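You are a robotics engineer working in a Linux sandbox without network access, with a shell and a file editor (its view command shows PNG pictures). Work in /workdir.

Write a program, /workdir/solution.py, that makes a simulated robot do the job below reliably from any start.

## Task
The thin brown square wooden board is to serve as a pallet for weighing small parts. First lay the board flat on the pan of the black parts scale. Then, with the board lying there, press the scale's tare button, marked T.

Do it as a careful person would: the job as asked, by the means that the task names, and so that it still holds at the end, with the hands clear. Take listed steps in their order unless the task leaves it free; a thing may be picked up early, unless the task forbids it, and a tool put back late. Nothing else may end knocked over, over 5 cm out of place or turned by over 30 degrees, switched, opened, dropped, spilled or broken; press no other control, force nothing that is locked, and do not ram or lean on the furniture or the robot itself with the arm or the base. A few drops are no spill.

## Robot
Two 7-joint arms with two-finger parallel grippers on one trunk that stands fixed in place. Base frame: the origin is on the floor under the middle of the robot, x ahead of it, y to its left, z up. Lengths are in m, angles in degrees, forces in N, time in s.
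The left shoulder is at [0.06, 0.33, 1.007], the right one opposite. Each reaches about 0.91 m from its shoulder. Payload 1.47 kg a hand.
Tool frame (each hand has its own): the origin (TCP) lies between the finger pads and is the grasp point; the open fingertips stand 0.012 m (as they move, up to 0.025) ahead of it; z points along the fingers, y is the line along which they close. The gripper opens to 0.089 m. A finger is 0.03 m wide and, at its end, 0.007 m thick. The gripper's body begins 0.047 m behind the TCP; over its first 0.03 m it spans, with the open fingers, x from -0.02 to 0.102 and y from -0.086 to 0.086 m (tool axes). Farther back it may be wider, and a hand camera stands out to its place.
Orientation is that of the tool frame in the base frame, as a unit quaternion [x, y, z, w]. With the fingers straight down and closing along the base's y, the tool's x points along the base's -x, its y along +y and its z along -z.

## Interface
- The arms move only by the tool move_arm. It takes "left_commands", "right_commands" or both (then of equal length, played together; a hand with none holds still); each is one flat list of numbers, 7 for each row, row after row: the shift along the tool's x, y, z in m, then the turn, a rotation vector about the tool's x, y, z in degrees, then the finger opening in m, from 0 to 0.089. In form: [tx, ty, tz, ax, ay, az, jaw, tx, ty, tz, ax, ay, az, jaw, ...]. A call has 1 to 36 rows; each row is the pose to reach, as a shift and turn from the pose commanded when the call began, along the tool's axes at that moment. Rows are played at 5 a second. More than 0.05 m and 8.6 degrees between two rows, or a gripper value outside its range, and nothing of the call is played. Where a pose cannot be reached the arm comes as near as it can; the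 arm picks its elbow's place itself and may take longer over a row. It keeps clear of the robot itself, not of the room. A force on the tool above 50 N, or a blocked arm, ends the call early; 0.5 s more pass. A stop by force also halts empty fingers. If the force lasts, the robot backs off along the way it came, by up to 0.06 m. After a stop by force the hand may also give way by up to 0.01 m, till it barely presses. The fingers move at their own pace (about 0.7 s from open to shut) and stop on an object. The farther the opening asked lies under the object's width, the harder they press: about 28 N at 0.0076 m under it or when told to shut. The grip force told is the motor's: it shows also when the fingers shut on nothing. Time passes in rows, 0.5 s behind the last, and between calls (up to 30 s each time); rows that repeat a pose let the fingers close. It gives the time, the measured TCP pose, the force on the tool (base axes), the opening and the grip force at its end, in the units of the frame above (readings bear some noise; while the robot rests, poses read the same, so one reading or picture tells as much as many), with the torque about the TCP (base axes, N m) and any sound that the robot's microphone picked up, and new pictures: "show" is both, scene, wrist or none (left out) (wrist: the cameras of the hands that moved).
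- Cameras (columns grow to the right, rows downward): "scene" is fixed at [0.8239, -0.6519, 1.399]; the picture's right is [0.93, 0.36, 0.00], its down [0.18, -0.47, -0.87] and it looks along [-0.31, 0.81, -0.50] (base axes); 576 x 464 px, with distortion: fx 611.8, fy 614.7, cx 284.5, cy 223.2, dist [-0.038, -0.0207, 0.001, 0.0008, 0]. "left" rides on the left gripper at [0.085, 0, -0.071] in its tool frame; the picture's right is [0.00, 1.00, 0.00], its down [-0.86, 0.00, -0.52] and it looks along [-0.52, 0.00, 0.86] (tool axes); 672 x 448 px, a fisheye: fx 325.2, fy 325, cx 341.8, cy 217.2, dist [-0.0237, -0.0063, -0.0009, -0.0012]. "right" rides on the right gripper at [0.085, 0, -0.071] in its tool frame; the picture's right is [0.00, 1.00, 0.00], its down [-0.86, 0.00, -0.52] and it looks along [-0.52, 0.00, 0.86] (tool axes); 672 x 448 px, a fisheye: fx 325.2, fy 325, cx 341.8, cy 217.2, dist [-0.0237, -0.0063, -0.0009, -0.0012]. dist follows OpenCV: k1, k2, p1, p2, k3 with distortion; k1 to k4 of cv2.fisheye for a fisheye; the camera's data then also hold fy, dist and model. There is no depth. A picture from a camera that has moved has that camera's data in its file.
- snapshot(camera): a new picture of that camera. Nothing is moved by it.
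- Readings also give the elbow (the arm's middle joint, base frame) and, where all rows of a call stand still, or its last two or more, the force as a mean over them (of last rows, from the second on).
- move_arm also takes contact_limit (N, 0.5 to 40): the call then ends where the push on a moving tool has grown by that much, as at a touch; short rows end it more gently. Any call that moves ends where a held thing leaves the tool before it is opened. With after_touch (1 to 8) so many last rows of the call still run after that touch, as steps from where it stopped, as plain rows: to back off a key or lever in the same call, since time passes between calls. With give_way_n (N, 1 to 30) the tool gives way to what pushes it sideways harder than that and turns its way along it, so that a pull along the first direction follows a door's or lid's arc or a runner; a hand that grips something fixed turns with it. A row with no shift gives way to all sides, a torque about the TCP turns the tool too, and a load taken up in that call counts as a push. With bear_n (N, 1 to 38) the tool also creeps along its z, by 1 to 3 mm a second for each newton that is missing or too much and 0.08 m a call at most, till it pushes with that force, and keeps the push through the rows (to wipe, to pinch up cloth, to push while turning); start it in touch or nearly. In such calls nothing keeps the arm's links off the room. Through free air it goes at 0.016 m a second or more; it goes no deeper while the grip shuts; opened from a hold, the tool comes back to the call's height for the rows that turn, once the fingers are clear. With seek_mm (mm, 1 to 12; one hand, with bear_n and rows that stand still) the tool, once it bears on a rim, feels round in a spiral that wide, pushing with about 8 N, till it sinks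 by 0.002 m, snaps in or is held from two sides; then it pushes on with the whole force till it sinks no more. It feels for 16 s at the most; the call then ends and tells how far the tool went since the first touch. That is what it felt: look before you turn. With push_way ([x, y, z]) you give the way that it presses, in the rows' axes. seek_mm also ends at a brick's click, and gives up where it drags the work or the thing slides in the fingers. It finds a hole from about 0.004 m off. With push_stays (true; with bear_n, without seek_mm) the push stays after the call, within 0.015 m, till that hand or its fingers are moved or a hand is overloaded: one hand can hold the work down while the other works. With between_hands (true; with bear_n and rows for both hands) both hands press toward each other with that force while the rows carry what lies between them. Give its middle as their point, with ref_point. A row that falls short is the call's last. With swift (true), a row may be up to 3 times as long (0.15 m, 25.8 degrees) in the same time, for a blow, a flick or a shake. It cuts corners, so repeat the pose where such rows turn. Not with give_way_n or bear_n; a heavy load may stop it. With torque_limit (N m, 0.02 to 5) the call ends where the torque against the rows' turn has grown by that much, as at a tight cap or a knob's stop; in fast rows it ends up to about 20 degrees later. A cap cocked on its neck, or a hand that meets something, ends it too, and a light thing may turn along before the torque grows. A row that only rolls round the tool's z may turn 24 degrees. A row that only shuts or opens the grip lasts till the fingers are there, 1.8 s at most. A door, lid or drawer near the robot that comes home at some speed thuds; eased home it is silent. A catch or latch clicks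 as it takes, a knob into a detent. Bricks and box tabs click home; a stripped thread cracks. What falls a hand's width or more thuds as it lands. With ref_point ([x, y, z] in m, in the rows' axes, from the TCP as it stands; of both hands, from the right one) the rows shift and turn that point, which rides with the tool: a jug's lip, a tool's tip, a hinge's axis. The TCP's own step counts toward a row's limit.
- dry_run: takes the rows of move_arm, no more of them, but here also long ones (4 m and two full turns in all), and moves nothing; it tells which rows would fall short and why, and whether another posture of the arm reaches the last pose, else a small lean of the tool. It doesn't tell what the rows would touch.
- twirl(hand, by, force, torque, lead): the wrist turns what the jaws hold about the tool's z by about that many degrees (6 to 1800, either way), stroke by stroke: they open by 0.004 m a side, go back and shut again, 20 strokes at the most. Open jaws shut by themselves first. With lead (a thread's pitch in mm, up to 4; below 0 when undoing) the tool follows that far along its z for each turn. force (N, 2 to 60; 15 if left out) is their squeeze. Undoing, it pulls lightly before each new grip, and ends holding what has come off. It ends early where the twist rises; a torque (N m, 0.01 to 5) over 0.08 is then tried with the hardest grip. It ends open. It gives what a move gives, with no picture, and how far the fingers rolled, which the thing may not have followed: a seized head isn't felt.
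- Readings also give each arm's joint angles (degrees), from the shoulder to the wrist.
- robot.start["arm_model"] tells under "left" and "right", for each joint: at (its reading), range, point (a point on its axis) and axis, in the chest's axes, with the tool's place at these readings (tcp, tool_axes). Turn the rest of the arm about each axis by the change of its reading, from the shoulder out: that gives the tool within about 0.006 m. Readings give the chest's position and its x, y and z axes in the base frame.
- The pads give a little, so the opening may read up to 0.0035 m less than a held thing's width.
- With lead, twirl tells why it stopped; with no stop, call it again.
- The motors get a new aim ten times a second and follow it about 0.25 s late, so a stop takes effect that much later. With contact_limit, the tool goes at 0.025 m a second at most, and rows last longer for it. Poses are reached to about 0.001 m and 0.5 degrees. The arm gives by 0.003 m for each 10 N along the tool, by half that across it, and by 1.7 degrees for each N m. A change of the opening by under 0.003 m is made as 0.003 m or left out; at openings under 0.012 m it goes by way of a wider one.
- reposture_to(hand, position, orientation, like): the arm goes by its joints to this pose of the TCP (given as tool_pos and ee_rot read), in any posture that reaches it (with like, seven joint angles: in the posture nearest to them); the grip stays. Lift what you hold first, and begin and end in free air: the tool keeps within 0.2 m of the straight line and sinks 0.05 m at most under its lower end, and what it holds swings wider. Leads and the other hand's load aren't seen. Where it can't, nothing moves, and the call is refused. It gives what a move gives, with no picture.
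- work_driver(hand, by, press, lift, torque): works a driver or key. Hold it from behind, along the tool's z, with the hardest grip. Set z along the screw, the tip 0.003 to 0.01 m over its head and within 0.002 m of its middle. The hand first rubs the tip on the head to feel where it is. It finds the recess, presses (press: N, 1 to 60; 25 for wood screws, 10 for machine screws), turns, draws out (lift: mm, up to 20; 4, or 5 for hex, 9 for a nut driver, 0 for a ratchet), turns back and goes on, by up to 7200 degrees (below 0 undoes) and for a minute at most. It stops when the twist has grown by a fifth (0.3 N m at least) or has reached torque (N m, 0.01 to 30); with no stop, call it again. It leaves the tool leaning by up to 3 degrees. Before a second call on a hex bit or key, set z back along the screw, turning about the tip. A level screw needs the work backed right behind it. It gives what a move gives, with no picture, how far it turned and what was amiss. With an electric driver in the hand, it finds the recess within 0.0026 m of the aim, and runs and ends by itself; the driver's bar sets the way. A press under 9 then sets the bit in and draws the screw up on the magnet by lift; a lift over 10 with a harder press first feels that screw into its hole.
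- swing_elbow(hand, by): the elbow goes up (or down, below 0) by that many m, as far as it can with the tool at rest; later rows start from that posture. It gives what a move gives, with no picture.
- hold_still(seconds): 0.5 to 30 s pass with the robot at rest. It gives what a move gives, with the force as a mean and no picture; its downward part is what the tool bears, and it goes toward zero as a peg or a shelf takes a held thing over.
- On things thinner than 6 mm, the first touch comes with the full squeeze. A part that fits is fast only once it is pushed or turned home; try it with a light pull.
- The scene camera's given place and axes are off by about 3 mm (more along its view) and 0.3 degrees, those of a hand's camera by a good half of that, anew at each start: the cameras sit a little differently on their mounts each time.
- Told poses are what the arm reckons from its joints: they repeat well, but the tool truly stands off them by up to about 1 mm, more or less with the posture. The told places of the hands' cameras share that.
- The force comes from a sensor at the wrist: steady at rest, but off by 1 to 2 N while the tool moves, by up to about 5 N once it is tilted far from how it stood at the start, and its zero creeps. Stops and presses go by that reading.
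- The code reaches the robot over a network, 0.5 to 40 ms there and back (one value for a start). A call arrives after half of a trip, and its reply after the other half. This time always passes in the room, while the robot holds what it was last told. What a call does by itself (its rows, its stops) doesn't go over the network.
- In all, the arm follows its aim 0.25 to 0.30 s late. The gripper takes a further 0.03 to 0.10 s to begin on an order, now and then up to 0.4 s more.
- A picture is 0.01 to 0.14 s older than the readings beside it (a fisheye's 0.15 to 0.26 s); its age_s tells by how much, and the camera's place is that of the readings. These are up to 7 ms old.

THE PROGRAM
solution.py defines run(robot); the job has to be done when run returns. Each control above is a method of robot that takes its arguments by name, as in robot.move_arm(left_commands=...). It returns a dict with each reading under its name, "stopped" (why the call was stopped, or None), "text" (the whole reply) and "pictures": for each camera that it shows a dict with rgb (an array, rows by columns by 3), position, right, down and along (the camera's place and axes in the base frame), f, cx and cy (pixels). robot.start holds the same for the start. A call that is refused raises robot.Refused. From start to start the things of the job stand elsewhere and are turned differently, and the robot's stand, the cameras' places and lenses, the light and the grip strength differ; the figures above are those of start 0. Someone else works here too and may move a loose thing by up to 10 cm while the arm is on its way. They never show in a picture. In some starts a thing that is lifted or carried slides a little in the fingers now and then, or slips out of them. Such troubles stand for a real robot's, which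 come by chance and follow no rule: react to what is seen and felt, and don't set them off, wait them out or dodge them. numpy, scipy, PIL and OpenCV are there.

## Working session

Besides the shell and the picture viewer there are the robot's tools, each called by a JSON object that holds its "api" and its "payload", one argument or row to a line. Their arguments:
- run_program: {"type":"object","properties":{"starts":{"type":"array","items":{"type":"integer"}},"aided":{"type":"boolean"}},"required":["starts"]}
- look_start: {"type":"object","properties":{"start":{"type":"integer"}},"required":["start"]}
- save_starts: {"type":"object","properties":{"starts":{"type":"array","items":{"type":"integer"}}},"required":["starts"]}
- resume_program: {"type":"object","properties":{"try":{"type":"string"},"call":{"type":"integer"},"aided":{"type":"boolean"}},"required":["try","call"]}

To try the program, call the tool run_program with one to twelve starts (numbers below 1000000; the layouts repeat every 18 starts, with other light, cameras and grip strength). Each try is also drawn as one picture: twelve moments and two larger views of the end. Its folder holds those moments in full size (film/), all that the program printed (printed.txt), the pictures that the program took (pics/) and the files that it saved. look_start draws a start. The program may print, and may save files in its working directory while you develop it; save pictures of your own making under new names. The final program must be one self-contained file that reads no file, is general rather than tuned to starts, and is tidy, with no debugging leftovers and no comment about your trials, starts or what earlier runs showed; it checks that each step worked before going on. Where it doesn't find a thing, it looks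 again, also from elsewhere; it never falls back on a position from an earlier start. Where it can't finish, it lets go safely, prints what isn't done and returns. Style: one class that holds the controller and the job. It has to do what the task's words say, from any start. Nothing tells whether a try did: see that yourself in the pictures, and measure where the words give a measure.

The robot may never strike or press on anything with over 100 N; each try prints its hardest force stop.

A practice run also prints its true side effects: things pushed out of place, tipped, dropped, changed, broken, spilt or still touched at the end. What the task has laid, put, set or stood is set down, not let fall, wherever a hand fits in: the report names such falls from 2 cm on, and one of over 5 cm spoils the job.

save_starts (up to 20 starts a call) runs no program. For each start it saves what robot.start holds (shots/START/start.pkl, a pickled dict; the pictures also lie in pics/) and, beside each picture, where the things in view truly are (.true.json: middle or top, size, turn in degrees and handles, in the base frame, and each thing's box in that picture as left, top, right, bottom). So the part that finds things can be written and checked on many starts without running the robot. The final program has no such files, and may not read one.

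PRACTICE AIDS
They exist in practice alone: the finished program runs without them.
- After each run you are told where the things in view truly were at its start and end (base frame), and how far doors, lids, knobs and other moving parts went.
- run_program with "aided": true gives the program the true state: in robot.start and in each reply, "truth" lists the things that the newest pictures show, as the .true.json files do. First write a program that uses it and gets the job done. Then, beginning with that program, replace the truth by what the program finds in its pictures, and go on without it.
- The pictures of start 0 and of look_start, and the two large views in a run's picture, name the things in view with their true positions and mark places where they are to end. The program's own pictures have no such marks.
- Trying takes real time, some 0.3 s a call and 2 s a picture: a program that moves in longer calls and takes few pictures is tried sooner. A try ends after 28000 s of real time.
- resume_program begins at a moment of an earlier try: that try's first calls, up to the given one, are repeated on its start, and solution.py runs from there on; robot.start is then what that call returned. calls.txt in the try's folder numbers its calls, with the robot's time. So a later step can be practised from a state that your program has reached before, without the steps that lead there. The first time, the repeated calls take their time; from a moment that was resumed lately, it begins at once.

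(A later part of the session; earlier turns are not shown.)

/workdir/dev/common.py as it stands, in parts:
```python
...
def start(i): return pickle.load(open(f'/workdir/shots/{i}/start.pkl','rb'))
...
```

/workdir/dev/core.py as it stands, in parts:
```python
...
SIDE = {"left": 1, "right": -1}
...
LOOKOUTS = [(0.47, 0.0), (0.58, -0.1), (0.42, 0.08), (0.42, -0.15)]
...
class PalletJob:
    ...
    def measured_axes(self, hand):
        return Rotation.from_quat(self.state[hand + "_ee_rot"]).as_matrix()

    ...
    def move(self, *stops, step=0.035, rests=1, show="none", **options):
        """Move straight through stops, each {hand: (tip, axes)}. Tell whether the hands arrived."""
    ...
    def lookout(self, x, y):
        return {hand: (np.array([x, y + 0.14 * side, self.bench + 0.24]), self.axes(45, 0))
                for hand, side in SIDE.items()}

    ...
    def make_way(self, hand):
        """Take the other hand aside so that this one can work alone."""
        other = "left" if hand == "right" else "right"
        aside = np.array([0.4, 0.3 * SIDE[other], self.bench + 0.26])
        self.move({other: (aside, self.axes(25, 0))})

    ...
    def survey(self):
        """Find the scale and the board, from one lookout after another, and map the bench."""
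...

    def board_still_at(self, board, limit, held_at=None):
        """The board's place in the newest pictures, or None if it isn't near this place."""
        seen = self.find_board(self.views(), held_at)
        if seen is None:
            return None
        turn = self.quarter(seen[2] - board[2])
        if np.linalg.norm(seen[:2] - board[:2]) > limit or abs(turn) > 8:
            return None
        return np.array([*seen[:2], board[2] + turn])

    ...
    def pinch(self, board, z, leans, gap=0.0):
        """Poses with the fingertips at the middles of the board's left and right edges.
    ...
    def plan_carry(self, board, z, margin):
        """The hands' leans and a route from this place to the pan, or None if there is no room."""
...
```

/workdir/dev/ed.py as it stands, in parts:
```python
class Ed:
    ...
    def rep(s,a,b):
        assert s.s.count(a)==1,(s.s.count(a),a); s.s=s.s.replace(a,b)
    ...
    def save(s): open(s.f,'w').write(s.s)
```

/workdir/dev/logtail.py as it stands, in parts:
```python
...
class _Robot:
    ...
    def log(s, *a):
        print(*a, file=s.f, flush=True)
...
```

```bash
cd /workdir && sed -n 660,1000p dev/core.py; cat dev/mk.sh dev/e5.py dev/logtail.py dev/faults.py dev/ed.py dev/lg.sh
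```

```text
                for lean in LEANS:
                    poses = [self.pressing(hand, place, top, lean, heading)
                             for place in self.along([board, target])]
                    if min(self.spare_reach(hand, *pose[hand]) for pose in poses) > 0.03:
                        room = min(self.hand_clearance(pose, 0.02) for pose in poses)
                        own_side = SIDE[hand] * board[1] > 0
                        merit = min(room, 0.03) - 1e-4 * lean + 5e-5 * own_side
                        options.append((merit, hand, lean, heading))
                        break
            best = max(options, key=lambda option: option[0], default=None)
            if best and best[0] > 0:
                return (*best[1:], target)
        return None

    def in_reach(self, stops):
        """Ask the robot whether the hands can pass these stops."""
        commands = {hand + "_commands": self.rows(hand, [stop[hand] for stop in stops])
                    for hand in stops[0]}
        return "every row is in reach" in self.robot.dry_run(**commands)["text"]

    # ------------------------------------------------------------------ the job

    def feel_bench(self):
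        """Touch the bare bench to learn its exact height."""
        for _ in range(3):
            off_board = -self.depth_in(self.board, BOARD_SIZE, self.grid)
            free = np.min([self.room[0], self.footing, off_board], 0)
            merit = np.minimum(free, 0.08) - 0.2 * np.linalg.norm(self.grid - LOOKOUTS[0], axis=2)
            spot = self.grid[np.unravel_index(merit.argmax(), merit.shape)]
            hand = "left" if spot[1] > 0 else "right"
            near = {hand: (np.array([*spot, self.bench + 0.03]), self.axes(LEANS[0], 0))}
            self.make_way(hand)
            touch = self.feel_down(near, 0.06) if self.move(self.overhead(near), near) else None
            self.bench_felt = touch is not None
            self.bench = touch or self.bench
            self.survey()
            if self.bench_felt and self.depth_in(self.board, BOARD_SIZE, spot) < -0.01:
                return
        raise RuntimeError("the top of the bench could not be felt")

    def slide_board(self):
        """Press on the board with one hand and slide it to a better place."""
        support = self.support(self.board)
        top = (support or self.bench + SCALE_HEIGHT / 2) + BOARD_HEIGHT
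        plan = self.plan_slide(self.board, top)
        if plan is None:
            raise RuntimeError("there is no room to take the board")
        hand, lean, heading, target = plan
        hover = self.pressing(hand, self.board, top + HOVER_HEIGHT, lean, heading)
        self.make_way(hand)
        if not self.move(self.overhead(hover), hover, show="both"):
            return
        board = self.board_still_at(self.board, 0.015)
        if board is None:
            return
        self.opening[hand] = SLIDE_OPENING
        near = self.pressing(hand, board, top + SCALE_HEIGHT, lean, heading)
        z = self.feel_down(near, 2 * SCALE_HEIGHT) if self.move(near, step=0.01) else None
        if z is not None and z > (support or self.bench) + BOARD_HEIGHT / 2:
            if self.bear_down(self.pressing(hand, board, z, lean, heading), SLIDE_PRESS):
                self.bear_down(self.pressing(hand, target, z, lean, heading), SLIDE_PRESS)
        self.move(self.shifted([hand], up=0.04), step=0.01)
        self.opening[hand] = 0.0

    def holding(self):
        """Whether the hands press on something as wide as the board."""
        across = self.tip("left") - self.tip("right")
        width = np.linalg.norm(across)
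        push = np.subtract(self.state["left_contact_force"], self.state["right_contact_force"])
        return (push @ across / width > SQUEEZE
                and abs(width - 2 * FINGER_THICKNESS - BOARD_SIZE[1]) < 0.006)

    def carry(self, shift, turn=0.0, step=0.012, rests=1, show="none", **options):
        """Shift and turn the board between the pressing hands. Tell whether that went well."""
        count = min(1 + int(max(np.linalg.norm(shift) / step, abs(turn) / 3)), 36 - rests)
        parts = [*np.arange(1, count + 1) / count] + [1] * rests
        commands = {hand + "_commands": [float(value) for part in parts for value in
                                         (*aim.T @ shift * part, *aim.T @ UP * turn * part, 0)]
                    for hand, aim in self.aim.items()}
        middle = (self.tip("left") - self.tip("right")) / 2
        self.state = self.robot.move_arm(
            **commands, between_hands=True, bear_n=SQUEEZE, show=show,
            ref_point=(self.aim["right"].T @ middle + TIP).tolist(), **options)
        for hand in SIDE:
            turned = Rotation.from_euler("z", turn, degrees=True).as_matrix() @ self.aim[hand]
            self.note_aim(hand, turned, 3)
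        return not self.state["stopped"] and self.holding()

    def close_in(self, z, leans):
        """Bring the fingers down beside the board. Give its place, or None if that went amiss."""
        hover = self.pinch(self.board, z + HOVER_HEIGHT, leans, FINGER_GAP)
        if not self.move(self.overhead(hover), hover, show="both"):
            return None
        board = self.board_still_at(self.board, 0.01)
        if board is None:
            return None
        near = self.pinch(board, z + 2 * BOARD_HEIGHT, leans, FINGER_GAP)
        if not self.move(near, step=0.01):
            return None
        touch = self.feel_down(near, 2 * BOARD_HEIGHT - GRIP_HEIGHT)
        if touch is not None and touch > z + 2 * GRIP_HEIGHT:
            return None
        self.move(self.pinch(board, z + GRIP_HEIGHT, leans, FINGER_GAP), show="both")
        if self.note_cramps() or self.board_still_at(board, 0.011) is None:
            return None
        self.move(self.pinch(board, z + GRIP_HEIGHT, leans, 0.004), step=0.004)
        return board

    def carry_to(self, place, leans, step=0.012):
        """Bring the held board to hang over a place, and look. Tell whether it got there."""
        def way_left():
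            return np.mean([goal[hand][0] - self.tip(hand) for hand in SIDE], 0)

        goal = self.pinch(place, self.bench + CARRY_HEIGHT + GRIP_HEIGHT, leans)
        turn = Rotation.from_matrix(goal["left"][1] @ self.aim["left"].T).as_rotvec(degrees=True)[2]
        return (self.holding() and self.carry(way_left(), turn, step, rests=3, show="wrist")
                and np.linalg.norm(way_left()) < 0.01)

    def centre_over_pan(self):
        """Make up for any slip of the board. Tell whether the scale still stands under it.

        Where its rim was missed before and a survey then found it unmoved, the survey is believed.
        """
        views, missed = self.views(), self.missed_scale_at
        rim, scale = self.fit_rim(views, self.scale, [0])
        if rim > 0.15:
            self.scale = scale
        elif missed is None or np.linalg.norm((missed - self.scale)[:2]) > 0.01:
            self.missed_scale_at = self.scale
            return False
        board = self.find_board(views, held_at=self.bench + CARRY_HEIGHT)
        if board is not None:
            off = self.pan() - board
            shift, turn = np.array([*off[:2], 0]), self.quarter(off[2])
            if 0.006 < np.linalg.norm(shift) < 0.05 or 5 < abs(turn) < 20:
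                self.carry(shift, turn, step=0.004)
        return True

    def set_down(self):
        """Lower the board till it rests, and part the hands."""
        def way_down_to(level):
            return (level + GRIP_HEIGHT - np.mean([self.tip(hand)[2] for hand in SIDE])) * UP

        just_over_scale = way_down_to(self.bench + SCALE_HEIGHT + 0.004)
        if self.holding() and just_over_scale[2] < 0:
            self.carry(just_over_scale, step=0.003)
        if self.holding():
            self.carry(way_down_to(self.bench - 0.005), step=0.001, contact_limit=3)
        for _ in range(2):  # the first step only takes up the arms' give
            self.move(self.shifted(SIDE, apart=0.008), step=0.004)

    def carry_board(self, z, leans, route):
        """Pinch the board, carry it along the route and set it down on the pan.

        Where something goes amiss on the way, the board is taken back to where it lay.
        """
        board = self.close_in(z, leans)
        if board is None:
            return
        route = self.with_pause([self.step_clear(board, z), *route[1:]])
        self.carry(np.zeros(3), rests=7)
        for index, place in enumerate(route):
            fine = (self.carry_to(place, leans, step=0.012 if index else 0.006)
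                    and (self.centre_over_pan() if place is route[-1] else self.hangs_well(place)))
            if not fine:
                for passed in reversed(route[:index]):
                    self.carry_to(passed, leans)
                break
        self.set_down()

    def board_is_on_pan(self, shift, turn=45):
        """Whether the board lies within this shift and turn of the pan's middle."""
        off = self.board - self.pan()
        return np.linalg.norm(off[:2]) < shift and abs(self.quarter(off[2])) <= turn

    def lay_board(self):
        """Look and move the board till it is seen to lie on the pan, squarely if it can be."""
        for attempt in range(10):
            self.ease_arms()
            inspected = self.lies_on_scale(self.board) and self.inspect_scale() is not None
            if inspected and self.board_is_on_pan(0.01, 7):
                return
            self.move(self.lookout(*LOOKOUTS[0]))
            z = self.support(self.board)
            plan = None if z is None else self.plan_carry(self.board, z, 0.012)
            if inspected and self.board_is_on_pan(PAN_TOLERANCE) and (plan is None or attempt > 5):
                if self.inspect_scale() is not None:
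                    return
            elif plan:
                self.carry_board(z, *plan)
            else:
                self.slide_board()
            self.survey()
        raise RuntimeError("the board could not be brought onto the pan")

    def display_shows_zero(self, view):
        """Whether the writing is as short as '0 g', which leaves both ends of the display blank."""
        patch = self.lattice((-0.008, 0.008), (-0.027, 0.027), 0.0005) + DISPLAY_AT
        light = self.sample(view, self.to_base(self.scale, patch, self.bench + SCALE_HEIGHT))[LIGHT]
        ink = np.flatnonzero((light < np.percentile(light, 85) - 0.4).mean(0) > 0.15)
        return ink.size > 0 and 0.015 < np.ptp(ink) * 0.0005 < 0.036

    def plan_press(self):
        """The hand and its axes that have the most room for pressing the tare button."""
        button = self.to_base(self.scale, BUTTON_AT, self.bench + SCALE_HEIGHT)
        options = []
        for hand in ("right", "left"):
            for lean in LEANS[1:]:
                pose = button, self.axes(lean, 0)
                if self.spare_reach(hand, *pose) > 0.03:
                    options.append((min(self.hand_clearance({hand: pose}), 0.04), hand, pose[1]))
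                    break
        if not options:
            raise RuntimeError("the tare button is out of reach")
        return max(options, key=lambda option: option[0])[1:]

    def inspect_scale(self):
        """Find the scale and the board on it from close by. Give that view, or None."""
        hand, axes = self.plan_press()
        self.make_way(hand)
        for back, aside in ((0.04, 0.0), (0.08, 0.05), (0.02, -0.05)):
            eye = self.to_base(self.scale, BUTTON_AT, self.bench + 0.145) - (back, aside, 0)
            self.move({hand: (eye, axes)}, show="wrist")
            views = self.views()
            scale, board = self.find_scale(views), self.find_board(views)
            if scale is not None and board is not None:
                self.scale, self.board = scale, board
                return views[0]
        return None

    def press_tare(self, force):
        """Feel for the tare button and press it. Tell whether it clicked."""
        hand, axes = self.plan_press()
        button = self.to_base(self.scale, BUTTON_AT, self.bench + SCALE_HEIGHT + BUTTON_HEIGHT)
        near = {hand: (button + 0.008 * UP, axes)}
        if not self.move({hand: (button + 0.04 * UP, axes)}, near, step=0.015):
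            return False
        touch = self.feel_down(near, 0.016)
        heard = self.state["text"]
        if touch is not None and abs(touch - button[2]) < 0.005:
            self.bear_down(self.shifted([hand]), force)
            heard += self.state["text"]
        self.move(self.shifted([hand], up=0.04), step=0.01)
        return "click" in heard

    def let_go(self):
        """Set the board down if it is held, and take the hands clear."""
        with contextlib.suppress(self.robot.Refused):
            if self.holding():
                self.set_down()
            self.withdraw()

    def run(self):
        """Lay the board, then tare the scale, and tell how far that got."""
        laid = False
        try:
            self.get_ready()
            self.survey()
            self.feel_bench()
            for force in PRESS_FORCES:
                self.lay_board()
                laid = True
                clicked = self.press_tare(force)
                view = self.inspect_scale()
                laid = view is not None and self.board_is_on_pan(PAN_TOLERANCE + 0.003)
                if laid and clicked and self.display_shows_zero(view):
                    self.move(self.lookout(*LOOKOUTS[0]))
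                    print("Done: the board lies on the pan and the scale is tared.")
                    return
                self.survey()
            raise RuntimeError("the scale was not seen to take the tare")
        except (RuntimeError, self.robot.Refused) as trouble:
            self.let_go()
            laying = "" if laid else "laying the board on the pan and "
            print(f"Not done: {laying}taring the scale ({trouble}).")


def run(robot):
    PalletJob(robot).run()
#!/bin/bash
cat /workdir/dev/core.py /workdir/dev/logtail.py $1 > /workdir/solution.py
def MAIN(j):
    j.bench=.86; j.bench_felt=True; j.scale=np.array([.83,.08,0])
    j.get_ready=j.feel_bench=lambda:None
    j.robot.log('FAULT resume'); j.run()


# ---- development only
import pickle as _pk, time as _tm, traceback as _tb
class _Robot:
    def __init__(s, r):
        s.r = r; s.start = r.start; s.Refused = r.Refused; s.n = 0; s.k = 0; s.job = None; s.truth = {}
        s.f = open('log.txt', 'w'); s.note(r.start)
    def log(s, *a):
        print(*a, file=s.f, flush=True)
    def note(s, st):
        for t in st.get('truth') or []:
            old = s.truth.get(t['name']); s.truth[t['name']] = t
            key = 'centre' if 'centre' in t else 'top'
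            if old and key in t and np.linalg.norm(np.subtract(old[key], t[key])) > 0.003:
                s.log('   TRUTH', t['name'], np.round(old[key], 3), '->', np.round(t[key], 3), old.get('yaw'), t.get('yaw'))
    def __getattr__(s, name):
        def f(**k):
            import sys
            st = getattr(s.r, name)(**k); s.n += 1
            fr = sys._getframe(1); who = []
            while fr and len(who) < 3:
                if fr.f_code.co_name not in ('g', 'f', 'move', '<dictcomp>'): who.append('%s:%d' % (fr.f_code.co_name, fr.f_lineno))
                fr = fr.f_back
            if name == 'dry_run':
                s.log(s.n, 'dry', st['text'][:300].replace('\n', ' ')); return st
            tips = ' '.join('%s%s' % (h[0], np.round(1000 * (np.array(st[h + '_tool_pos']) + Rotation.from_quat(st[h + '_ee_rot']).as_matrix() @ TIP)).astype(int)) for h in SIDE if h + '_commands' in k or name != 'move_arm')
            F = ' '.join('F%s' % np.round(st[h + '_contact_force']).astype(int) for h in SIDE if h + '_commands' in k)
            F += ' j6 %s' % [round(st[h + '_joint angles'][5]) for h in SIDE]
            extra = [l for l in st['text'].split('\n') if any(w in l for w in ('heard', 'reach', 'short', 'left the', 'slip'))]
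            s.log(s.n, '<'.join(who[:2]), 't%.0f' % st['clock'], tips, F, (st['stopped'] or '')[:75], *[e[:160] for e in extra])
            s.note(st)
            if st.get('pictures'):
                s.k += 1
                _pk.dump(dict(pictures=st['pictures'], truth=dict(s.truth), tag=who[0], bench=s.job.bench, state={k: v for k, v in st.items() if k not in ('pictures', 'truth')}), open('v%02d.pkl' % s.n, 'wb'))
            return st
        return f
def run(robot):
    r = _Robot(robot); j = PalletJob(r); r.job = j
    def wrap(n):
        f = getattr(j, n)
        def g(*a, **k):
            t0 = _tm.process_time(); v = f(*a, **k); e = ''
            T = r.truth
            if v is not None and n == 'find_board' and 'birdhouse roof' in T:
                b = T['birdhouse roof']; e = 'err %s %.1f' % (np.round(1000 * (v[:2] - b['centre'][:2]), 1), j.quarter(v[2] - b['yaw']))
            if v is not None and n == 'find_scale' and 'parts scale pan' in T:
                p = T['parts scale pan']; e = 'err %s %.1f' % (np.round(1000 * (j.to_base(v, PAN_AT, 0)[:2] - p['top'][:2]), 1), v[2] - p['yaw'] - 90)
            if n == 'sight_bench': e = '%.4f' % j.bench
            if not (n == 'find_scale' and len(a[0]) == 1 and not j.bench_felt):
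                r.log('   ', n, str(np.round(v, 3) if isinstance(v, np.ndarray) else v).replace('\n', ' ').replace('array', '')[:250], e, '(%.1fs)' % (_tm.process_time() - t0))
            return v
        setattr(j, n, g)
    np.set_printoptions(precision=3, suppress=True)
    for n in ('find_board', 'find_scale', 'sight_bench', 'plan_slide', 'display_shows_zero', 'press_tare', 'centre_over_pan', 'hangs_well', 'find_covered_scale'): wrap(n)
    for n in globals().get('EXTRA_WRAP', ()): wrap(n)
    try:
        globals().get('MAIN', lambda j: j.run())(j)
    except Exception:
        r.log(_tb.format_exc()); raise
import os
def MAIN(j):
    k=int(os.getcwd().split('start')[-1]); sc=FAULTS.get(k,('none',)); log=j.robot.log; done=[]
    def once(name,new):
        old=getattr(j,name)
        def g(*a,**kw):
            if name in done: return old(*a,**kw)
            done.append(name); log('FAULT',sc,name); return new(old,*a,**kw)
        setattr(j,name,g)
    if sc[0]=='drop':   # let go at an offset from the pan, from carrying height
        def f(old,*a):
            j.carry(np.array([sc[1],sc[2],0]),sc[3])
            for _ in range(2): j.move(j.shifted(SIDE,apart=.01))
            return True
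        once('centre_over_pan',f)
    if sc[0]=='offpinch':  # pinch off centre
        def f(old,z,leans):
            b=old(z,leans); c=j.to_base(b,(sc[1],0),0); j.move(j.pinch(np.array([c[0],c[1],b[2]]),z+GRIP_HEIGHT,leans,.004)); return b
        once('close_in',f)
    if sc[0]=='empty':
        def f(old,z,leans):
            b=old(z,leans); j.move(j.shifted(SIDE,up=.02)); return b
        once('close_in',f)
    if sc[0]=='scale':
        def f(old,z,leans,route):
            d=np.array([sc[1],sc[2],0]); j.scale=j.scale+d; return old(z,leans,route[:-1]+[route[-1]+d])
        once('carry_board',f)
    if sc[0]=='board':  # belief goes wrong after the hover look
        def f(old,b,lim): return old(b,lim)+np.array([sc[1],sc[2],0])
        once('board_still_at',f)
    if sc[0]=='against':  # first leave the board with its corner against the scale
        def f(old,z,leans,route):
            b=j.close_in(z,leans); j.carry(np.zeros(3),rests=7); j.carry(np.array([0,0,.004]))
            j.carry(np.array([sc[1]-b[0],sc[2]-b[1],0]),step=.005); j.set_down()
        once('carry_board',f)
    if sc[0]=='tip':  # tip the board in the hands after the lift
        def f(old,place):
            def roll(a):
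                cm={h+'_commands':[float(v) for p in (.5,1,1,1,1) for v in (0,0,0,*(A.T@j.to_base((0,0,place[2]),(0,1),0)*a*p),0)] for h,A in j.aim.items()}
                mid=(j.tip('left')-j.tip('right'))/2
                j.state=j.robot.move_arm(**cm,between_hands=True,bear_n=SQUEEZE,show='wrist',ref_point=[float(v) for v in j.aim['right'].T@mid+TIP])
                for h in SIDE: j.aim[h]=j.measured_axes(h)
            roll(sc[1]); return old(place)
        once('hangs_well',f)
    j.run()
FAULTS={69:('against',.5735,.084),62:('tip',12),50:('drop',-.135,-.06,0),53:('drop',0,-.1,10),52:('drop',-.03,-.04,35),45:('offpinch',.025),43:('empty',),39:('scale',0,-.06),42:('board',.02,.03),51:('offpinch',-.05)}
class Ed:
    def __init__(s,f): s.f=f; s.s=open(f).read()
    def rep(s,a,b):
        assert s.s.count(a)==1,(s.s.count(a),a); s.s=s.s.replace(a,b)
    def cut(s,a,b,new):
        i=s.s.index(a); k=s.s.index(b,i); s.s=s.s[:i]+new+s.s[k:]
    def save(s): open(s.f,'w').write(s.s)
#!/bin/bash
# condensed log from the fault on
for d in "$@"; do echo "== $d"; sed -n '/FAULT/,$p' /workdir/runs/$d/log.txt | grep -v "sight\|withdraw\|make_way\|find_scale\|every row\| survey:\|lay_board:[0-9]*<run" | sed 's/birdhouse roof//; s/([0-9.]*s)//; s/stopped in row/STOP/; s/the force on the tool changed.*/contact/; s/np.float64//g; s/  */ /g; s/<[a-z_]*:[0-9]*//' | cut -c1-${W:-130} | head -${N:-40}; done
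```

```bash
cd /workdir/dev && python - <<'E'
from ed import Ed
e=Ed('core.py')
e.rep('''    def board_still_at(self, board, limit, held_at=None):''','''    def board_still_at(self, board, most_shift, most_turn=8, held_at=None):''')
e.rep('''> limit or abs(turn) > 8:''','''> most_shift or abs(turn) > most_turn:''')
e.rep('''        board = self.board_still_at(self.board, 0.015)
''','''        limits = (0.015, 8) if support else (0.03, 25)  # a leaning board is seen less exactly
        board = self.board_still_at(self.board, *limits)
''')
e.save()
E
./mk.sh e5.py; cd ..; ls runs | tail -5
```

```text
017_start224
018_start223
019_start223
020_start223
021_start223
```

{"api": "resume_program", "payload": {
  "try": "018_start223",
  "call": 27,
  "aided": true
}}

```text
start 223: the program ran to its end; ended at 521 s after 191 calls; force stops 0; side effects: none; picture: runs/022_start223/film.png
truly, at the start (base frame, m): birdhouse roof middle [0.594, 0.025, 0.865], turned 22.0 degrees; parts scale pan top [0.848, 0.08, 0.878], turned -90.0 degrees; parts scale tare button middle [0.744, 0.025, 0.879], slid to -0.0 (shut 0.0, open 0.002); wax tin middle [0.59, -0.26, 0.873], turned -90.0 degrees; enamel can middle [0.65, 0.24, 0.921], turned -90.0 degrees
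truly, at the end (base frame, m): birdhouse roof middle [0.796, -0.136, 0.865], turned -1.0 degrees; parts scale pan top [0.848, 0.08, 0.878], turned -90.0 degrees; parts scale tare button middle [0.744, 0.025, 0.879], slid to -0.0 (shut 0.0, open 0.002); enamel can middle [0.65, 0.24, 0.921], turned -90.0 degrees; wax tin middle [0.59, -0.26, 0.873], turned -90.0 degrees
truly, parts that move: parts scale tare button slides from 0 (shut) to 2 (open) mm: -0 at the start, -0 to -0 on the way, -0 at the end; paint mixer door turns from 0 (shut) to 105 (open) degrees: 0 at the start, 0 to 0 on the way, 0 at the end; paint mixer timer turns from 0 (shut) to 270 (open) degrees: 0 at the start, 0 to 0 on the way, 0 at the end; knobs drawer slides from 0 (shut) to 408 (open) mm: 0 at the start, 0 to 0 on the way, 0 at the end; 19 mm bearing drawer slides from 0 (shut) to 115 (open) mm: 0 at the start, 0 to 0 on the way, 0 at the end; 16 mm bearing drawer slides from 0 (shut) to 115 (open) mm: 0 at the start, 0 to 0 on the way, 0 at the end; 22 mm bearing drawer slides from 0 (shut) to 115 (open) mm: 0 at the start, 0 to 0 on the way, 0 at the end; 26 mm bearing drawer slides from 0 (shut) to 115 (open) mm: 0 at the start, 0 to 0 on the way, 0 at the end
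Not done: laying the board on the pan and taring the scale (the board could not be brought onto the pan).
```

```bash
cd /workdir; N=110 W=170 dev/lg.sh 022_start223
```

```text
== 022_start223
FAULT resume
 find_covered_scale [0.832 0.079 1. ] 
 find_board [ 0.793 -0.002 -13.5 ] err [7.4 4.6] -10.5 
2 ease_arms:237 t74 l[ 469 140 1100] r[ 470 -140 1099] j6 [37, 84] 
 plan_slide ('right', 35, (19.0), ([ 0.8 , -0.15, 1. ])) 
6 slide_board:710 t82 r[794 -3 940] F[0 0 0] j6 [68, 40] 
 find_board [ 0.789 -0.001 -4.5 ] err [3.4 6. ] -1.5 
7 slide_board:718 t84 r[789 -2 899] F[0 0 0] j6 [68, 31] 
8 feel_down:257 t85 r[790 0 890] F[0 0 2] j6 [68, 30] STOP 5 (right hand): contact
9 bear_down:266 t87 r[789 -1 888] F[-2 0 7] j6 [68, 29] 
10 bear_down:266 t92 r[ 802 -152 870] F[0 0 8] j6 [68, 20] 
 TRUTH [ 0.786 -0.007 0.884] -> [ 0.803 -0.11 0.865] -2.0 7.0
11 slide_board:722 t94 r[ 800 -151 902] F[0 0 0] j6 [68, 25] 
 find_board [ 0.811 -0.107 7. ] err [9.7 3.1] 0.0 
14 ease_arms:237 t103 l[ 469 140 1100] r[ 470 -140 1098] j6 [37, 84] 
 plan_slide ('right', 30, (0.0), ([ 0.8 , -0.15, 0. ])) 
18 slide_board:710 t110 r[ 811 -107 931] F[0 0 0] j6 [68, 68] 
 find_board [ 0.804 -0.109 7.5 ] err [2.5 1.5] 0.5 
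19 slide_board:718 t112 r[ 804 -109 889] F[0 0 0] j6 [68, 64] 
20 feel_down:257 t114 r[ 803 -108 869] F[0 0 1] j6 [68, 64] STOP 8 (right hand): contact
21 bear_down:266 t115 r[ 804 -108 869] F[-1 0 7] j6 [68, 64] 
22 bear_down:266 t118 r[ 801 -150 869] F[0 0 7] j6 [68, 65] 
 TRUTH [ 0.802 -0.11 0.865] -> [ 0.798 -0.15 0.865] 7.0 1.0
23 slide_board:722 t119 r[ 800 -151 901] F[0 0 0] j6 [68, 68] 
 find_board [ 0.807 -0.148 0.5 ] err [9.1 2.4] -0.5 
26 ease_arms:237 t127 l[ 469 140 1100] r[ 471 -140 1099] j6 [36, 83] 
29 close_in:752 t133 l[801 -60 921] r[ 803 -236 920] F[1 0 0] F[0 0 0] j6 [38, 51] 
 find_board [ 0.8 -0.151 0. ] err [ 2. -1.] -1.0 
30 close_in:758 t135 l[794 -62 882] r[ 795 -239 882] F[1 0 0] F[0 0 1] j6 [33, 48] 
31 feel_down:257 t137 l[795 -62 862] r[ 796 -241 862] F[1 0 0] F[0 0 0] j6 [31, 46] 
32 close_in:763 t138 l[794 -61 862] r[ 795 -240 862] F[1 0 0] F[0 0 0] j6 [31, 47] 
 find_board [ 0.8 -0.151 0. ] err [ 2. -1.] -1.0 
33 close_in:766 t140 l[795 -71 862] r[ 795 -231 862] F[1 0 0] F[0 0 0] j6 [32, 47] 
34 carry:741 t142 l[798 -77 861] r[ 799 -226 862] F[ 1 12 1] F[ -1 -11 1] j6 [35, 48] 
 TRUTH [ 0.798 -0.15 0.865] -> [ 0.802 -0.152 0.865] 1.0 1.0
35 carry:741 t145 l[795 -76 901] r[ 795 -226 901] F[ 1 12 0] F[ 0 -12 0] j6 [38, 51] 
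 TRUTH [ 0.802 -0.152 0.865] -> [ 0.798 -0.151 0.905] 1.0 1.0
 find_board [ 0.8 -0.152 0. ] err [ 2. -1.1] -1.0 
 hangs_well True 
36 carry:741 t148 l[813 -8 902] r[ 813 -158 902] F[ 1 12 0] F[ 0 -12 0] j6 [32, 53] 
 TRUTH [ 0.798 -0.151 0.905] -> [ 0.816 -0.083 0.906] 1.0 1.0
 find_board [ 0.818 -0.082 -0.5 ] err [2. 1.] -1.5 
 hangs_well True 
37 carry:741 t151 l[825 42 903] r[ 826 -108 902] F[ 1 12 0] F[ 0 -12 0] j6 [29, 54] 
 TRUTH [ 0.816 -0.083 0.906] -> [ 0.828 -0.033 0.907] 1.0 1.0
 find_board [ 0.831 -0.03 0. ] err [3. 3.] -1.0 
 hangs_well True 
38 carry:741 t154 l[844 143 902] r[846 -7 903] F[ 1 10 0] F[ 0 -10 -1] j6 [24, 56] right hand out of reach, approached as far as the arm can: row 9 (row 9: joint 1 at its
 TRUTH [ 0.828 -0.033 0.907] -> [0.848 0.068 0.907] 1.0 2.0
39 carry:741 t157 l[825 42 901] r[ 826 -108 901] F[ 1 12 0] F[ 0 -12 0] j6 [28, 59] 
 TRUTH [0.848 0.068 0.907] -> [ 0.828 -0.033 0.905] 2.0 1.0
40 carry:741 t159 l[812 -9 901] r[ 812 -159 902] F[ 1 12 0] F[ 0 -12 0] j6 [32, 58] 
 TRUTH [ 0.828 -0.033 0.905] -> [ 0.815 -0.084 0.906] 1.0 0.0
41 carry:741 t161 l[795 -76 902] r[ 795 -226 903] F[ 1 12 0] F[ 0 -12 0] j6 [37, 55] 
 TRUTH [ 0.815 -0.084 0.906] -> [ 0.798 -0.151 0.906] 0.0 0.0
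42 carry:741 t164 l[795 -76 882] r[ 794 -226 884] F[ 1 12 0] F[ 0 -11 0] j6 [35, 54] 
 TRUTH [ 0.798 -0.151 0.906] -> [ 0.797 -0.151 0.888] 0.0 0.0
43 carry:741 t169 l[795 -76 861] r[ 795 -227 861] F[0 2 1] F[ 0 -2 1] j6 [33, 52] STOP 27 (left hand): contact
 TRUTH [ 0.797 -0.151 0.888] -> [ 0.798 -0.152 0.865] 0.0 0.0
44 set_down:810 t171 l[796 -69 861] r[ 794 -234 862] F[1 0 0] F[0 0 0] j6 [32, 52] 
45 set_down:810 t172 l[796 -60 861] r[ 794 -243 862] F[0 0 0] F[0 0 0] j6 [30, 52] 
 find_board [ 0.808 -0.149 0.5 ] err [10. 2.] 0.5 
48 ease_arms:237 t181 l[ 471 141 1100] r[ 470 -140 1100] j6 [38, 83] 
51 close_in:752 t186 l[802 -59 920] r[ 804 -238 919] F[0 0 0] F[0 0 0] j6 [37, 49] 
 find_board [ 0.8 -0.153 -0.5 ] err [ 2. -2.] -0.5 
52 close_in:758 t188 l[795 -64 883] r[ 795 -242 882] F[1 0 0] F[0 0 0] j6 [32, 47] 
53 feel_down:257 t190 l[795 -64 862] r[ 795 -242 862] F[1 0 0] F[0 0 0] j6 [30, 46] 
54 close_in:763 t192 l[796 -64 862] r[ 795 -242 863] F[1 0 0] F[0 0 0] j6 [30, 46] 
 find_board [ 0.8 -0.152 -0.5 ] err [ 2. -1.] -0.5 
55 close_in:766 t194 l[795 -73 862] r[ 795 -233 862] F[1 0 0] F[0 0 1] j6 [31, 46] 
56 carry:741 t196 l[800 -79 862] r[ 798 -228 862] F[ 0 13 2] F[ -1 -12 2] j6 [34, 47] 
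 TRUTH [ 0.798 -0.151 0.865] -> [ 0.801 -0.154 0.865] 0.0 0.0
57 carry:741 t198 l[796 -78 900] r[ 795 -228 900] F[ 0 12 0] F[ 0 -12 0] j6 [37, 50] 
 TRUTH [ 0.801 -0.154 0.865] -> [ 0.798 -0.153 0.903] 0.0 0.0
 find_board [ 0.799 -0.154 -1. ] err [ 1. -0.8] -1.0 
 hangs_well True 
58 carry:741 t201 l[812 -9 902] r[ 813 -159 903] F[ 1 12 0] F[ 0 -12 0] j6 [31, 52] 
 TRUTH [ 0.798 -0.153 0.903] -> [ 0.815 -0.085 0.906] 0.0 1.0
 find_board [ 0.817 -0.084 -0.5 ] err [2. 0.9] -1.5 
 hangs_well True 
59 carry:741 t204 l[825 41 902] r[ 826 -108 903] F[ 1 12 0] F[ 0 -12 0] j6 [28, 53] 
 TRUTH [ 0.815 -0.085 0.906] -> [ 0.828 -0.034 0.906] 1.0 1.0
 find_board [ 0.83 -0.034 0.5 ] err [ 2. -0.] -0.5 
 hangs_well True 
60 carry:741 t207 l[844 143 902] r[846 -7 904] F[ 0 11 0] F[ 0 -10 0] j6 [23, 55] right hand out of reach, approached as far as the arm can: row 9 (row 9: joint 1 at its 
 TRUTH [ 0.828 -0.034 0.906] -> [0.848 0.068 0.907] 1.0 1.0
61 carry:741 t210 l[826 40 901] r[ 826 -109 901] F[ 0 12 0] F[ 0 -12 0] j6 [28, 53] 
 TRUTH [0.848 0.068 0.907] -> [ 0.829 -0.034 0.904] 1.0 1.0
62 carry:741 t212 l[812 -10 902] r[ 813 -160 902] F[ 0 12 0] F[ 0 -12 0] j6 [31, 51] 
 TRUTH [ 0.829 -0.034 0.904] -> [ 0.815 -0.085 0.905] 1.0 0.0
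63 carry:741 t215 l[796 -79 902] r[ 795 -228 902] F[ 0 12 0] F[ 0 -11 0] j6 [37, 48] 
 TRUTH [ 0.815 -0.085 0.905] -> [ 0.798 -0.154 0.906] 0.0 0.0
64 carry:741 t217 l[796 -79 884] r[ 794 -228 884] F[ 1 12 0] F[ 0 -12 0] j6 [35, 47] 
 TRUTH [ 0.798 -0.154 0.906] -> [ 0.797 -0.154 0.888] 0.0 -1.0
65 carry:741 t223 l[795 -78 862] r[ 794 -229 862] F[0 2 1] F[ 0 -2 1] j6 [32, 46] STOP 27 (left hand): contact
 TRUTH [ 0.797 -0.154 0.888] -> [ 0.797 -0.154 0.865] -1.0 0.0
66 set_down:810 t224 l[796 -70 862] r[ 794 -236 862] F[0 0 0] F[0 0 0] j6 [31, 45] 
67 set_down:810 t226 l[796 -62 862] r[ 794 -245 862] F[1 0 0] F[0 0 0] j6 [30, 45] 
 find_board [ 0.807 -0.151 0. ] err [10. 3.] 0.0 
70 ease_arms:237 t234 l[ 470 140 1100] r[ 470 -140 1100] j6 [39, 84] 
73 close_in:752 t240 l[801 -62 920] r[ 802 -241 920] F[1 0 0] F[0 0 0] j6 [36, 51] 
 find_board [ 0.8 -0.155 -1. ] err [ 2.9 -1. ] -1.0 
74 close_in:758 t242 l[796 -67 882] r[ 793 -244 882] F[1 0 1] F[0 0 0] j6 [30, 49] 
75 feel_down:257 t244 l[796 -66 863] r[ 795 -244 862] F[1 0 0] F[0 0 0] j6 [28, 47] 
76 close_in:763 t245 l[796 -66 862] r[ 794 -244 862] F[0 0 0] F[0 0 0] j6 [28, 47] 
 find_board [ 0.8 -0.155 -1. ] err [ 3. -1.] -1.0 
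77 close_in:766 t247 l[796 -75 862] r[ 794 -236 862] F[1 0 0] F[0 0 0] j6 [30, 48] 
78 carry:741 t249 l[799 -81 862] r[ 797 -231 862] F[ 0 12 2] F[ -1 -11 2] j6 [33, 49] 
 TRUTH [ 0.797 -0.154 0.865] -> [ 0.8 -0.156 0.865] 0.0 -1.0
79 carry:741 t252 l[797 -80 900] r[ 794 -229 900] F[ 1 12 0] F[ 0 -12 0] j6 [36, 51] 
```

View /workdir/runs/022_start223/film.png

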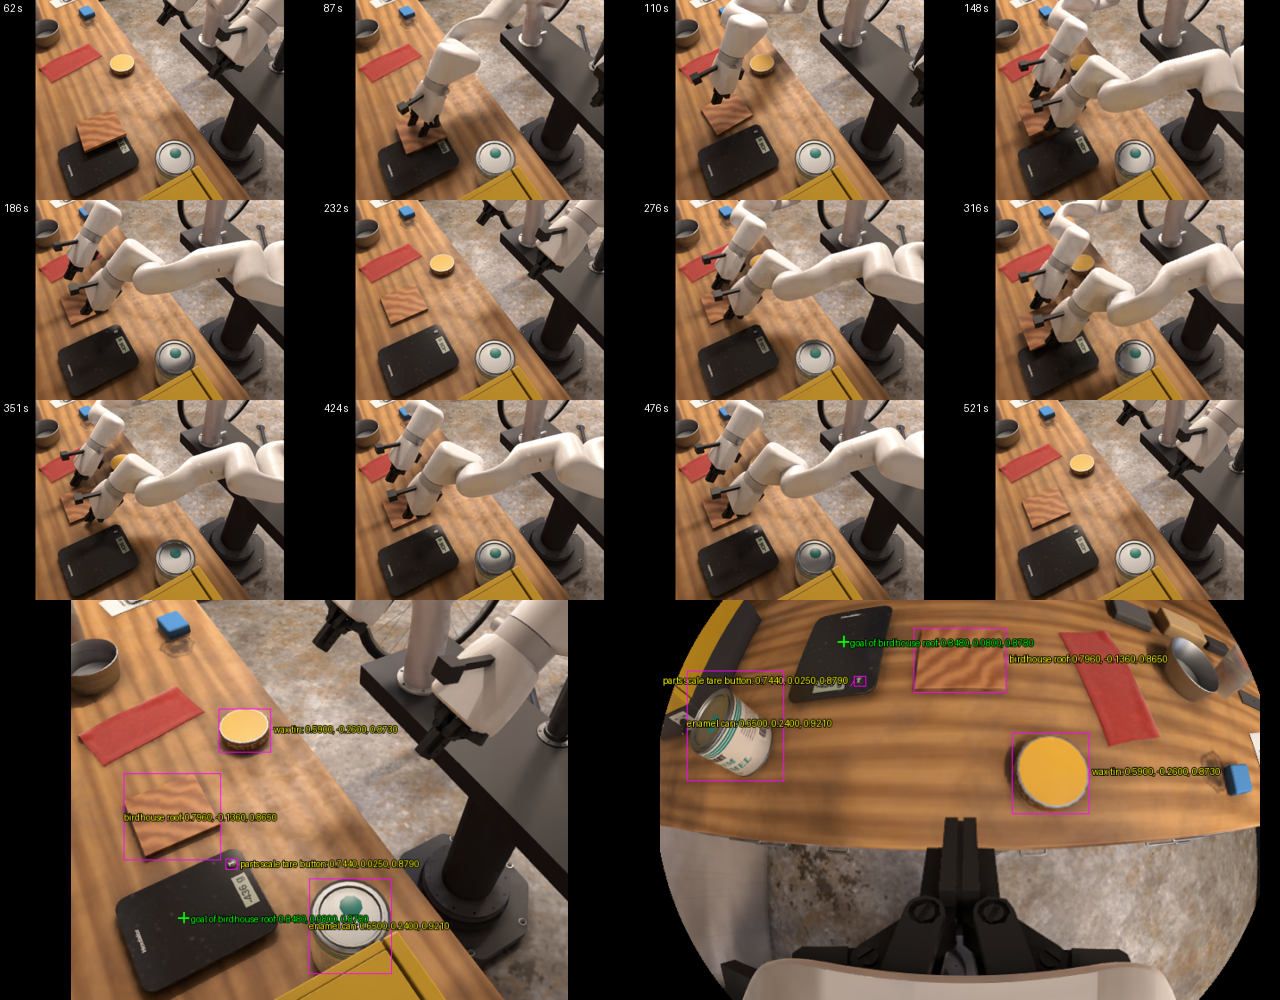

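```bash
cd /workdir; python - <<'E'
import pickle,glob,numpy as np
for n in (1,4,29,32,35,36,37,38,39):
    try: d=pickle.load(open('runs/022_start223/v%02d.pkl'%n,'rb'))
    except Exception as e: continue
    s=d['state']; print(n,d['tag'],s['left_joint angles'],s['right_joint angles'],s['right_elbow'])
    if n==38: print(s['text'][:1200])
st=pickle.load(open(glob.glob('shots/*/start.pkl')[0],'rb'))
print(st['arm_model']['right'].keys()); 
for h in ('left','right'):
    for k,v in st['arm_model'][h].items(): print(h,k,v)
E
cat runs/018_start223/calls.txt | cut -c1-150 | head -40; ls runs/018_start223
```

```text
1 survey:489 [16.0, -34.8, 13.6, 139.0, -22.0, 36.7, 43.0] [-13.2, -13.0, 47.9, 105.2, 158.3, -47.8, -133.2] [0.0381, -0.285, 1.3002]
29 close_in:752 [19.1, 57.0, 21.3, 52.3, -44.8, 38.2, 49.8] [132.1, -77.0, -91.6, 90.6, -105.3, 50.6, 49.3] [0.2899, -0.5071, 1.072]
32 close_in:763 [19.6, 58.6, 17.7, 58.2, -47.7, 30.6, 55.2] [130.6, -79.9, -96.3, 93.6, -111.6, 46.6, 54.0] [0.2879, -0.5161, 1.052]
35 carry:741 [22.5, 59.3, 18.3, 50.5, -44.9, 38.2, 51.6] [132.4, -76.2, -93.8, 93.0, -108.4, 50.6, 54.7] [0.291, -0.5051, 1.0741]
36 carry:741 [14.6, 53.7, 18.9, 61.0, -43.9, 32.1, 48.4] [144.1, -76.2, -95.2, 84.5, -109.3, 52.9, 57.5] [0.3221, -0.455, 1.0721]
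37 carry:741 [8.9, 51.3, 20.0, 65.7, -42.4, 28.8, 44.4] [153.4, -76.9, -96.3, 76.4, -109.8, 54.2, 58.3] [0.3399, -0.4122, 1.0679]
38 carry:741 [-2.9, 49.0, 23.6, 71.8, -38.4, 24.2, 33.8] [175.3, -80.2, -97.4, 52.8, -109.8, 56.0, 55.0] [0.3529, -0.302, 1.0501]
clock: 153.8
left_tool_pos: [0.8395, 0.146, 0.9303]
left_ee_rot: [0.937, -0.022, 0.343, 0.056]
left_contact_force: [0.6, 10.2, -0.5]
left_torque: [0.24, 0.06, 0.08]
left_opening: 0.0
left_finger_force: 22.8
left_joint angles: [-2.9, 49.0, 23.6, 71.8, -38.4, 24.2, 33.8]
left_elbow: [0.313, 0.3219, 1.1628]
right_tool_pos: [0.8396, -0.0097, 0.9308]
right_ee_rot: [0.922, 0.021, 0.383, -0.054]
right_contact_force: [0.0, -10.1, -0.6]
right_torque: [-0.28, -0.01, -0.09]
right_opening: 0.0
right_finger_force: 22.2
right_joint angles: [175.3, -80.2, -97.4, 52.8, -109.8, 56.0, 55.0]
right_elbow: [0.3529, -0.302, 1.0501]
right hand out of reach, approached as far as the arm can: row 9 (row 9: joint 1 at its end (1 is at the shoulder); short by 0.002 m and 0.0 degrees)
left joints allow a turn about the tool's z of: [220.0, -190.0]
right joints allow a turn about the tool's z of: [120.0, -230.0]
chest position: [-0.0, 0.0002, 1.0071]
chest axes: [[1.0, 0.0001, 0.0], [-0.0001, 1.0, 0.0], [0.0, 0.0, 1.0]]
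39 carry:741 [9.9, 51.2, 18.2, 65.7, -40.3, 28.4, 43.4] [152.9, -82.4, -89.8, 77.2, -115.8, 58.9, 56.6] [0.3429, -0.4151, 1.046]
dict_keys(['at', 'range', 'point', 'axis', 'slides', 'tcp', 'tool_axes'])
left at [43.6, -26.84, -10.56, 119.43, -4.77, 87.06, -145.59]
left range [[-175.0, 175.0], [-116.0, 118.0], [-175.0, 175.0], [-3.0, 181.0], [-175.0, 175.0], [-95.0, 178.0], [-175.0, 175.0]]
left point [[0.06, 0.33, 0.0], [0.06, 0.33, 0.0], [-0.0358, 0.4212, 0.2614], [0.0042, 0.3964, 0.2847], [0.2933, 0.2062, 0.3441], [0.2933, 0.2062, 0.3441], [0.356, 0.1633, 0.2471]]
left axis [[0.0, 0.0, -1.0], [0.6897, 0.7241, 0.0], [0.3269, -0.3114, -0.8923], [0.5597, 0.8246, -0.0827], [-0.8239, 0.5644, 0.0518], [0.5652, 0.825, 0.0003], [0.0003, -0.0005, 1.0]]
left slides [False, False, False, False, False, False, False]
left tcp [0.3559, 0.1633, 0.0973]
left tool_axes [[-1.0, 0.0, 0.0003], [0.0, 1.0, 0.0005], [-0.0003, 0.0005, -1.0]]
right at [-34.97, -13.88, -8.01, 104.1, -1.94, 89.63, 137.23]
right range [[-175.0, 175.0], [-116.0, 118.0], [-175.0, 175.0], [-3.0, 181.0], [-175.0, 175.0], [-95.0, 178.0], [-175.0, 175.0]]
right point [[0.06, -0.33, 0.0], [0.06, -0.33, 0.0], [0.0024, -0.2897, 0.2844], [0.0396, -0.3246, 0.2969], [0.2897, -0.5593, 0.3722], [0.2897, -0.5593, 0.3722], [0.3455, -0.611, 0.2752]]
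right axis [[0.0, 0.0, 1.0], [0.5732, 0.8194, 0.0], [-0.1965, 0.1375, 0.9708], [0.6785, 0.7339, 0.0334], [0.7344, -0.6787, -0.0063], [0.6787, 0.7344, -0.0004], [-0.0001, -0.0004, -1.0]]
right slides [False, False, False, False, False, False, False]
right tcp [0.3455, -0.611, 0.1254]
right tool_axes [[-1.0, -0.0004, 0.0001], [-0.0004, 1.0, -0.0004], [-0.0001, -0.0004, -1.0]]
1 5.6 s move_arm
2 7.6 s move_arm
3 12.9 s move_arm
4 15.5 s move_arm
5 18.1 s move_arm
6 20.9 s move_arm
7 23.3 s move_arm
8 26.0 s move_arm
9 26.1 s dry_run
10 29.3 s move_arm
11 31.5 s move_arm
12 33.4 s move_arm
13 34.8 s move_arm
14 36.6 s move_arm
15 38.8 s move_arm
16 41.4 s move_arm
17 44.3 s move_arm
18 48.0 s move_arm
19 49.4 s move_arm
20 52.0 s move_arm
21 54.0 s move_arm
22 55.4 s move_arm
23 56.5 s move_arm
24 58.0 s move_arm
25 58.8 s move_arm
26 62.2 s move_arm
27 64.9 s move_arm
28 65.2 s dry_run
29 65.3 s dry_run
30 65.5 s dry_run
31 65.7 s dry_run
32 65.9 s dry_run
33 66.1 s dry_run
34 66.6 s dry_run
35 66.7 s dry_run
36 66.8 s dry_run
37 67.2 s dry_run
38 67.3 s dry_run
39 67.4 s dry_run
40 67.6 s dry_run
calls.txt
film
film.png
log.txt
pics
printed.txt
solution.py
v02.pkl
v07.pkl
v10.pkl
v13.pkl
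v16.pkl
v17.pkl
v18.pkl
v19.pkl
v26.pkl
```

```bash
cd /workdir; head -30 runs/018_start223/log.txt | cut -c1-170; cat > dev/e6.py <<'E'
def MAIN(j):
    j.bench=.86; j.bench_felt=True; j.scale=np.array([.83,.08,0]); log=j.robot.log
    log('FAULT'); j.survey()
    def J(t): log(t,*[(h[0],np.round(j.state[h+'_joint angles']).astype(int).tolist(),np.round(j.state[h+'_elbow'],2).tolist()) for h in SIDE])
    J('look')
    leans,route=j.plan_carry(j.board,.86,.012); log(leans,route)
    for like in ([-75,55,138,133,-78,82,78],):
        for hand in SIDE:
            t=j.state['clock']
            try:
                j.state=j.robot.reposture_to(hand=hand,position=list(j.state[hand+'_tool_pos']),orientation=list(j.state[hand+'_ee_rot']),like=like)
                j.aim[hand]=j.measured_axes(hand); log(j.state['text'][-400:])
            except j.robot.Refused as e: log('refused',e)
        J('rep')
        for p in route+[np.array([.8,-.15,0]),route[-1]]:
            j.move(j.pinch(p,.86+.07,leans,.013)); J(p)
        j.move(j.lookout(*LOOKOUTS[0])); J('look')
        j.make_way('left'); j.make_way('right'); J('aside')
        for l in LOOKOUTS: j.move(j.lookout(*l)); J(l)
E
dev/mk.sh dev/e6.py
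```

```text
1 get_ready:218<run:889 t6 l[ 430  200 1108] r[ 430 -200 1107] F[0 0 0] F[0 0 0] 
2 survey:467<run:890 t8 l[ 470  140 1097] r[ 470 -140 1098] F[0 0 0] F[0 0 0] 
    sight_bench None 0.8646 (1.4s)
    find_scale [0.832 0.081 0.   ] err [2. 1.] 0.0 (0.9s)
    find_board [ 0.597  0.025 21.5  ] err [ 3.2 -0.2] -0.5 (0.3s)
3 make_way:224<feel_bench:669 t13 l[ 400  301 1125] F[0 0 0] 
4 feel_bench:670<run:891 t16 r[ 625 -124  894] F[0 0 0] 
5 feel_down:235<feel_bench:670 t18 r[ 625 -126  860] F[0 0 1] stopped in row 11 (right hand): the force on the tool changed by as much as
6 withdraw:231<survey:464 t21 r[ 625 -125 1031] F[0 0 0] 
7 survey:467<feel_bench:673 t23 l[ 469  139 1101] r[ 470 -140 1100] F[0 0 0] F[0 0 0] 
    find_scale [0.835 0.081 0.   ] err [5. 1.] 0.0 (0.8s)
    find_board [ 0.598  0.025 21.5  ] err [4.2 0.2] -0.5 (0.3s)
8 lay_board:815<run:893 t26 l[ 470  140 1100] r[ 470 -140 1101] F[1 0 0] F[0 0 0] 
9 dry every row is in reach
10 close_in:728<carry_board:790 t29 l[559 104 921] r[626 -60 920] F[1 0 0] F[0 0 0] 
    find_board [ 0.596  0.026 21.   ] err [2.5 0.8] -1.0 (0.4s)
11 close_in:734<carry_board:790 t32 l[557 106 883] r[625 -59 883] F[0 0 0] F[0 0 0] 
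12 feel_down:235<close_in:736 t33 l[558 106 862] r[625 -59 863] F[0 0 0] F[0 0 0] 
13 close_in:739<carry_board:790 t35 l[558 106 862] r[623 -59 862] F[0 0 0] F[0 0 0] 
    find_board [ 0.597  0.025 21.5  ] err [ 2.8 -0.2] -0.5 (0.3s)
14 close_in:742<carry_board:790 t37 l[560  98 864] r[622 -50 863] F[0 0 0] F[0 0 0] 
15 carry:717<carry_board:794 t39 l[565  92 863] r[621 -48 863] F[-5 11  2] F[  4 -10   1] 
16 carry:717<carry_to:750 t41 l[562  93 899] r[619 -46 902] F[-4 12 -1] F[  4 -11   0] 
   TRUTH birdhouse roof [0.596 0.023 0.865] -> [0.594 0.025 0.903] 21.0 21.0
    find_board [ 0.594  0.027 20.5  ] err [-0.1  2. ] -0.5 (0.3s)
    hangs_well True  (0.7s)
17 carry:717<carry_to:750 t44 l[624  86 902] r[667 -58 903] F[-3 11 -1] F[  3 -11   0] 
   TRUTH birdhouse roof [0.594 0.025 0.903] -> [0.649 0.015 0.905] 21.0 16.0
    find_board [ 0.652  0.015 16.   ] err [2.8 0.2] 0.0 (0.3s)
    hangs_well True  (0.7s)
```

{"api": "resume_program", "payload": {
  "try": "018_start223",
  "call": 7,
  "aided": true
}}

```text
start 223: the program ran to its end; ended at 62 s after 16 calls; force stops 0; side effects: none; picture: runs/023_start223/film.png
truly, at the start (base frame, m): birdhouse roof middle [0.594, 0.025, 0.865], turned 22.0 degrees; parts scale pan top [0.848, 0.08, 0.878], turned -90.0 degrees; parts scale tare button middle [0.744, 0.025, 0.879], slid to -0.0 (shut 0.0, open 0.002); wax tin middle [0.59, -0.26, 0.873], turned -90.0 degrees; enamel can middle [0.65, 0.24, 0.921], turned -90.0 degrees
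truly, at the end (base frame, m): birdhouse roof middle [0.594, 0.025, 0.865], turned 22.0 degrees; parts scale pan top [0.848, 0.08, 0.878], turned -90.0 degrees; parts scale tare button middle [0.744, 0.025, 0.879], slid to -0.0 (shut 0.0, open 0.002); wax tin middle [0.59, -0.26, 0.873], turned -90.0 degrees; enamel can middle [0.65, 0.24, 0.921], turned -90.0 degrees
truly, parts that move: parts scale tare button slides from 0 (shut) to 2 (open) mm: -0 at the start, -0 to -0 on the way, -0 at the end; paint mixer door turns from 0 (shut) to 105 (open) degrees: 0 at the start, 0 to 0 on the way, 0 at the end; paint mixer timer turns from 0 (shut) to 270 (open) degrees: 0 at the start, 0 to 0 on the way, 0 at the end; knobs drawer slides from 0 (shut) to 408 (open) mm: 0 at the start, 0 to 0 on the way, 0 at the end; shims drawer slides from 0 (shut) to 408 (open) mm: 0 at the start, 0 to 0 on the way, 0 at the end; bits drawer slides from 0 (shut) to 408 (open) mm: 0 at the start, 0 to 0 on the way, 0 at the end; 16 mm bearing drawer slides from 0 (shut) to 115 (open) mm: 0 at the start, 0 to 0 on the way, 0 at the end; 22 mm bearing drawer slides from 0 (shut) to 115 (open) mm: 0 at the start, 0 to 0 on the way, 0 at the end
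```

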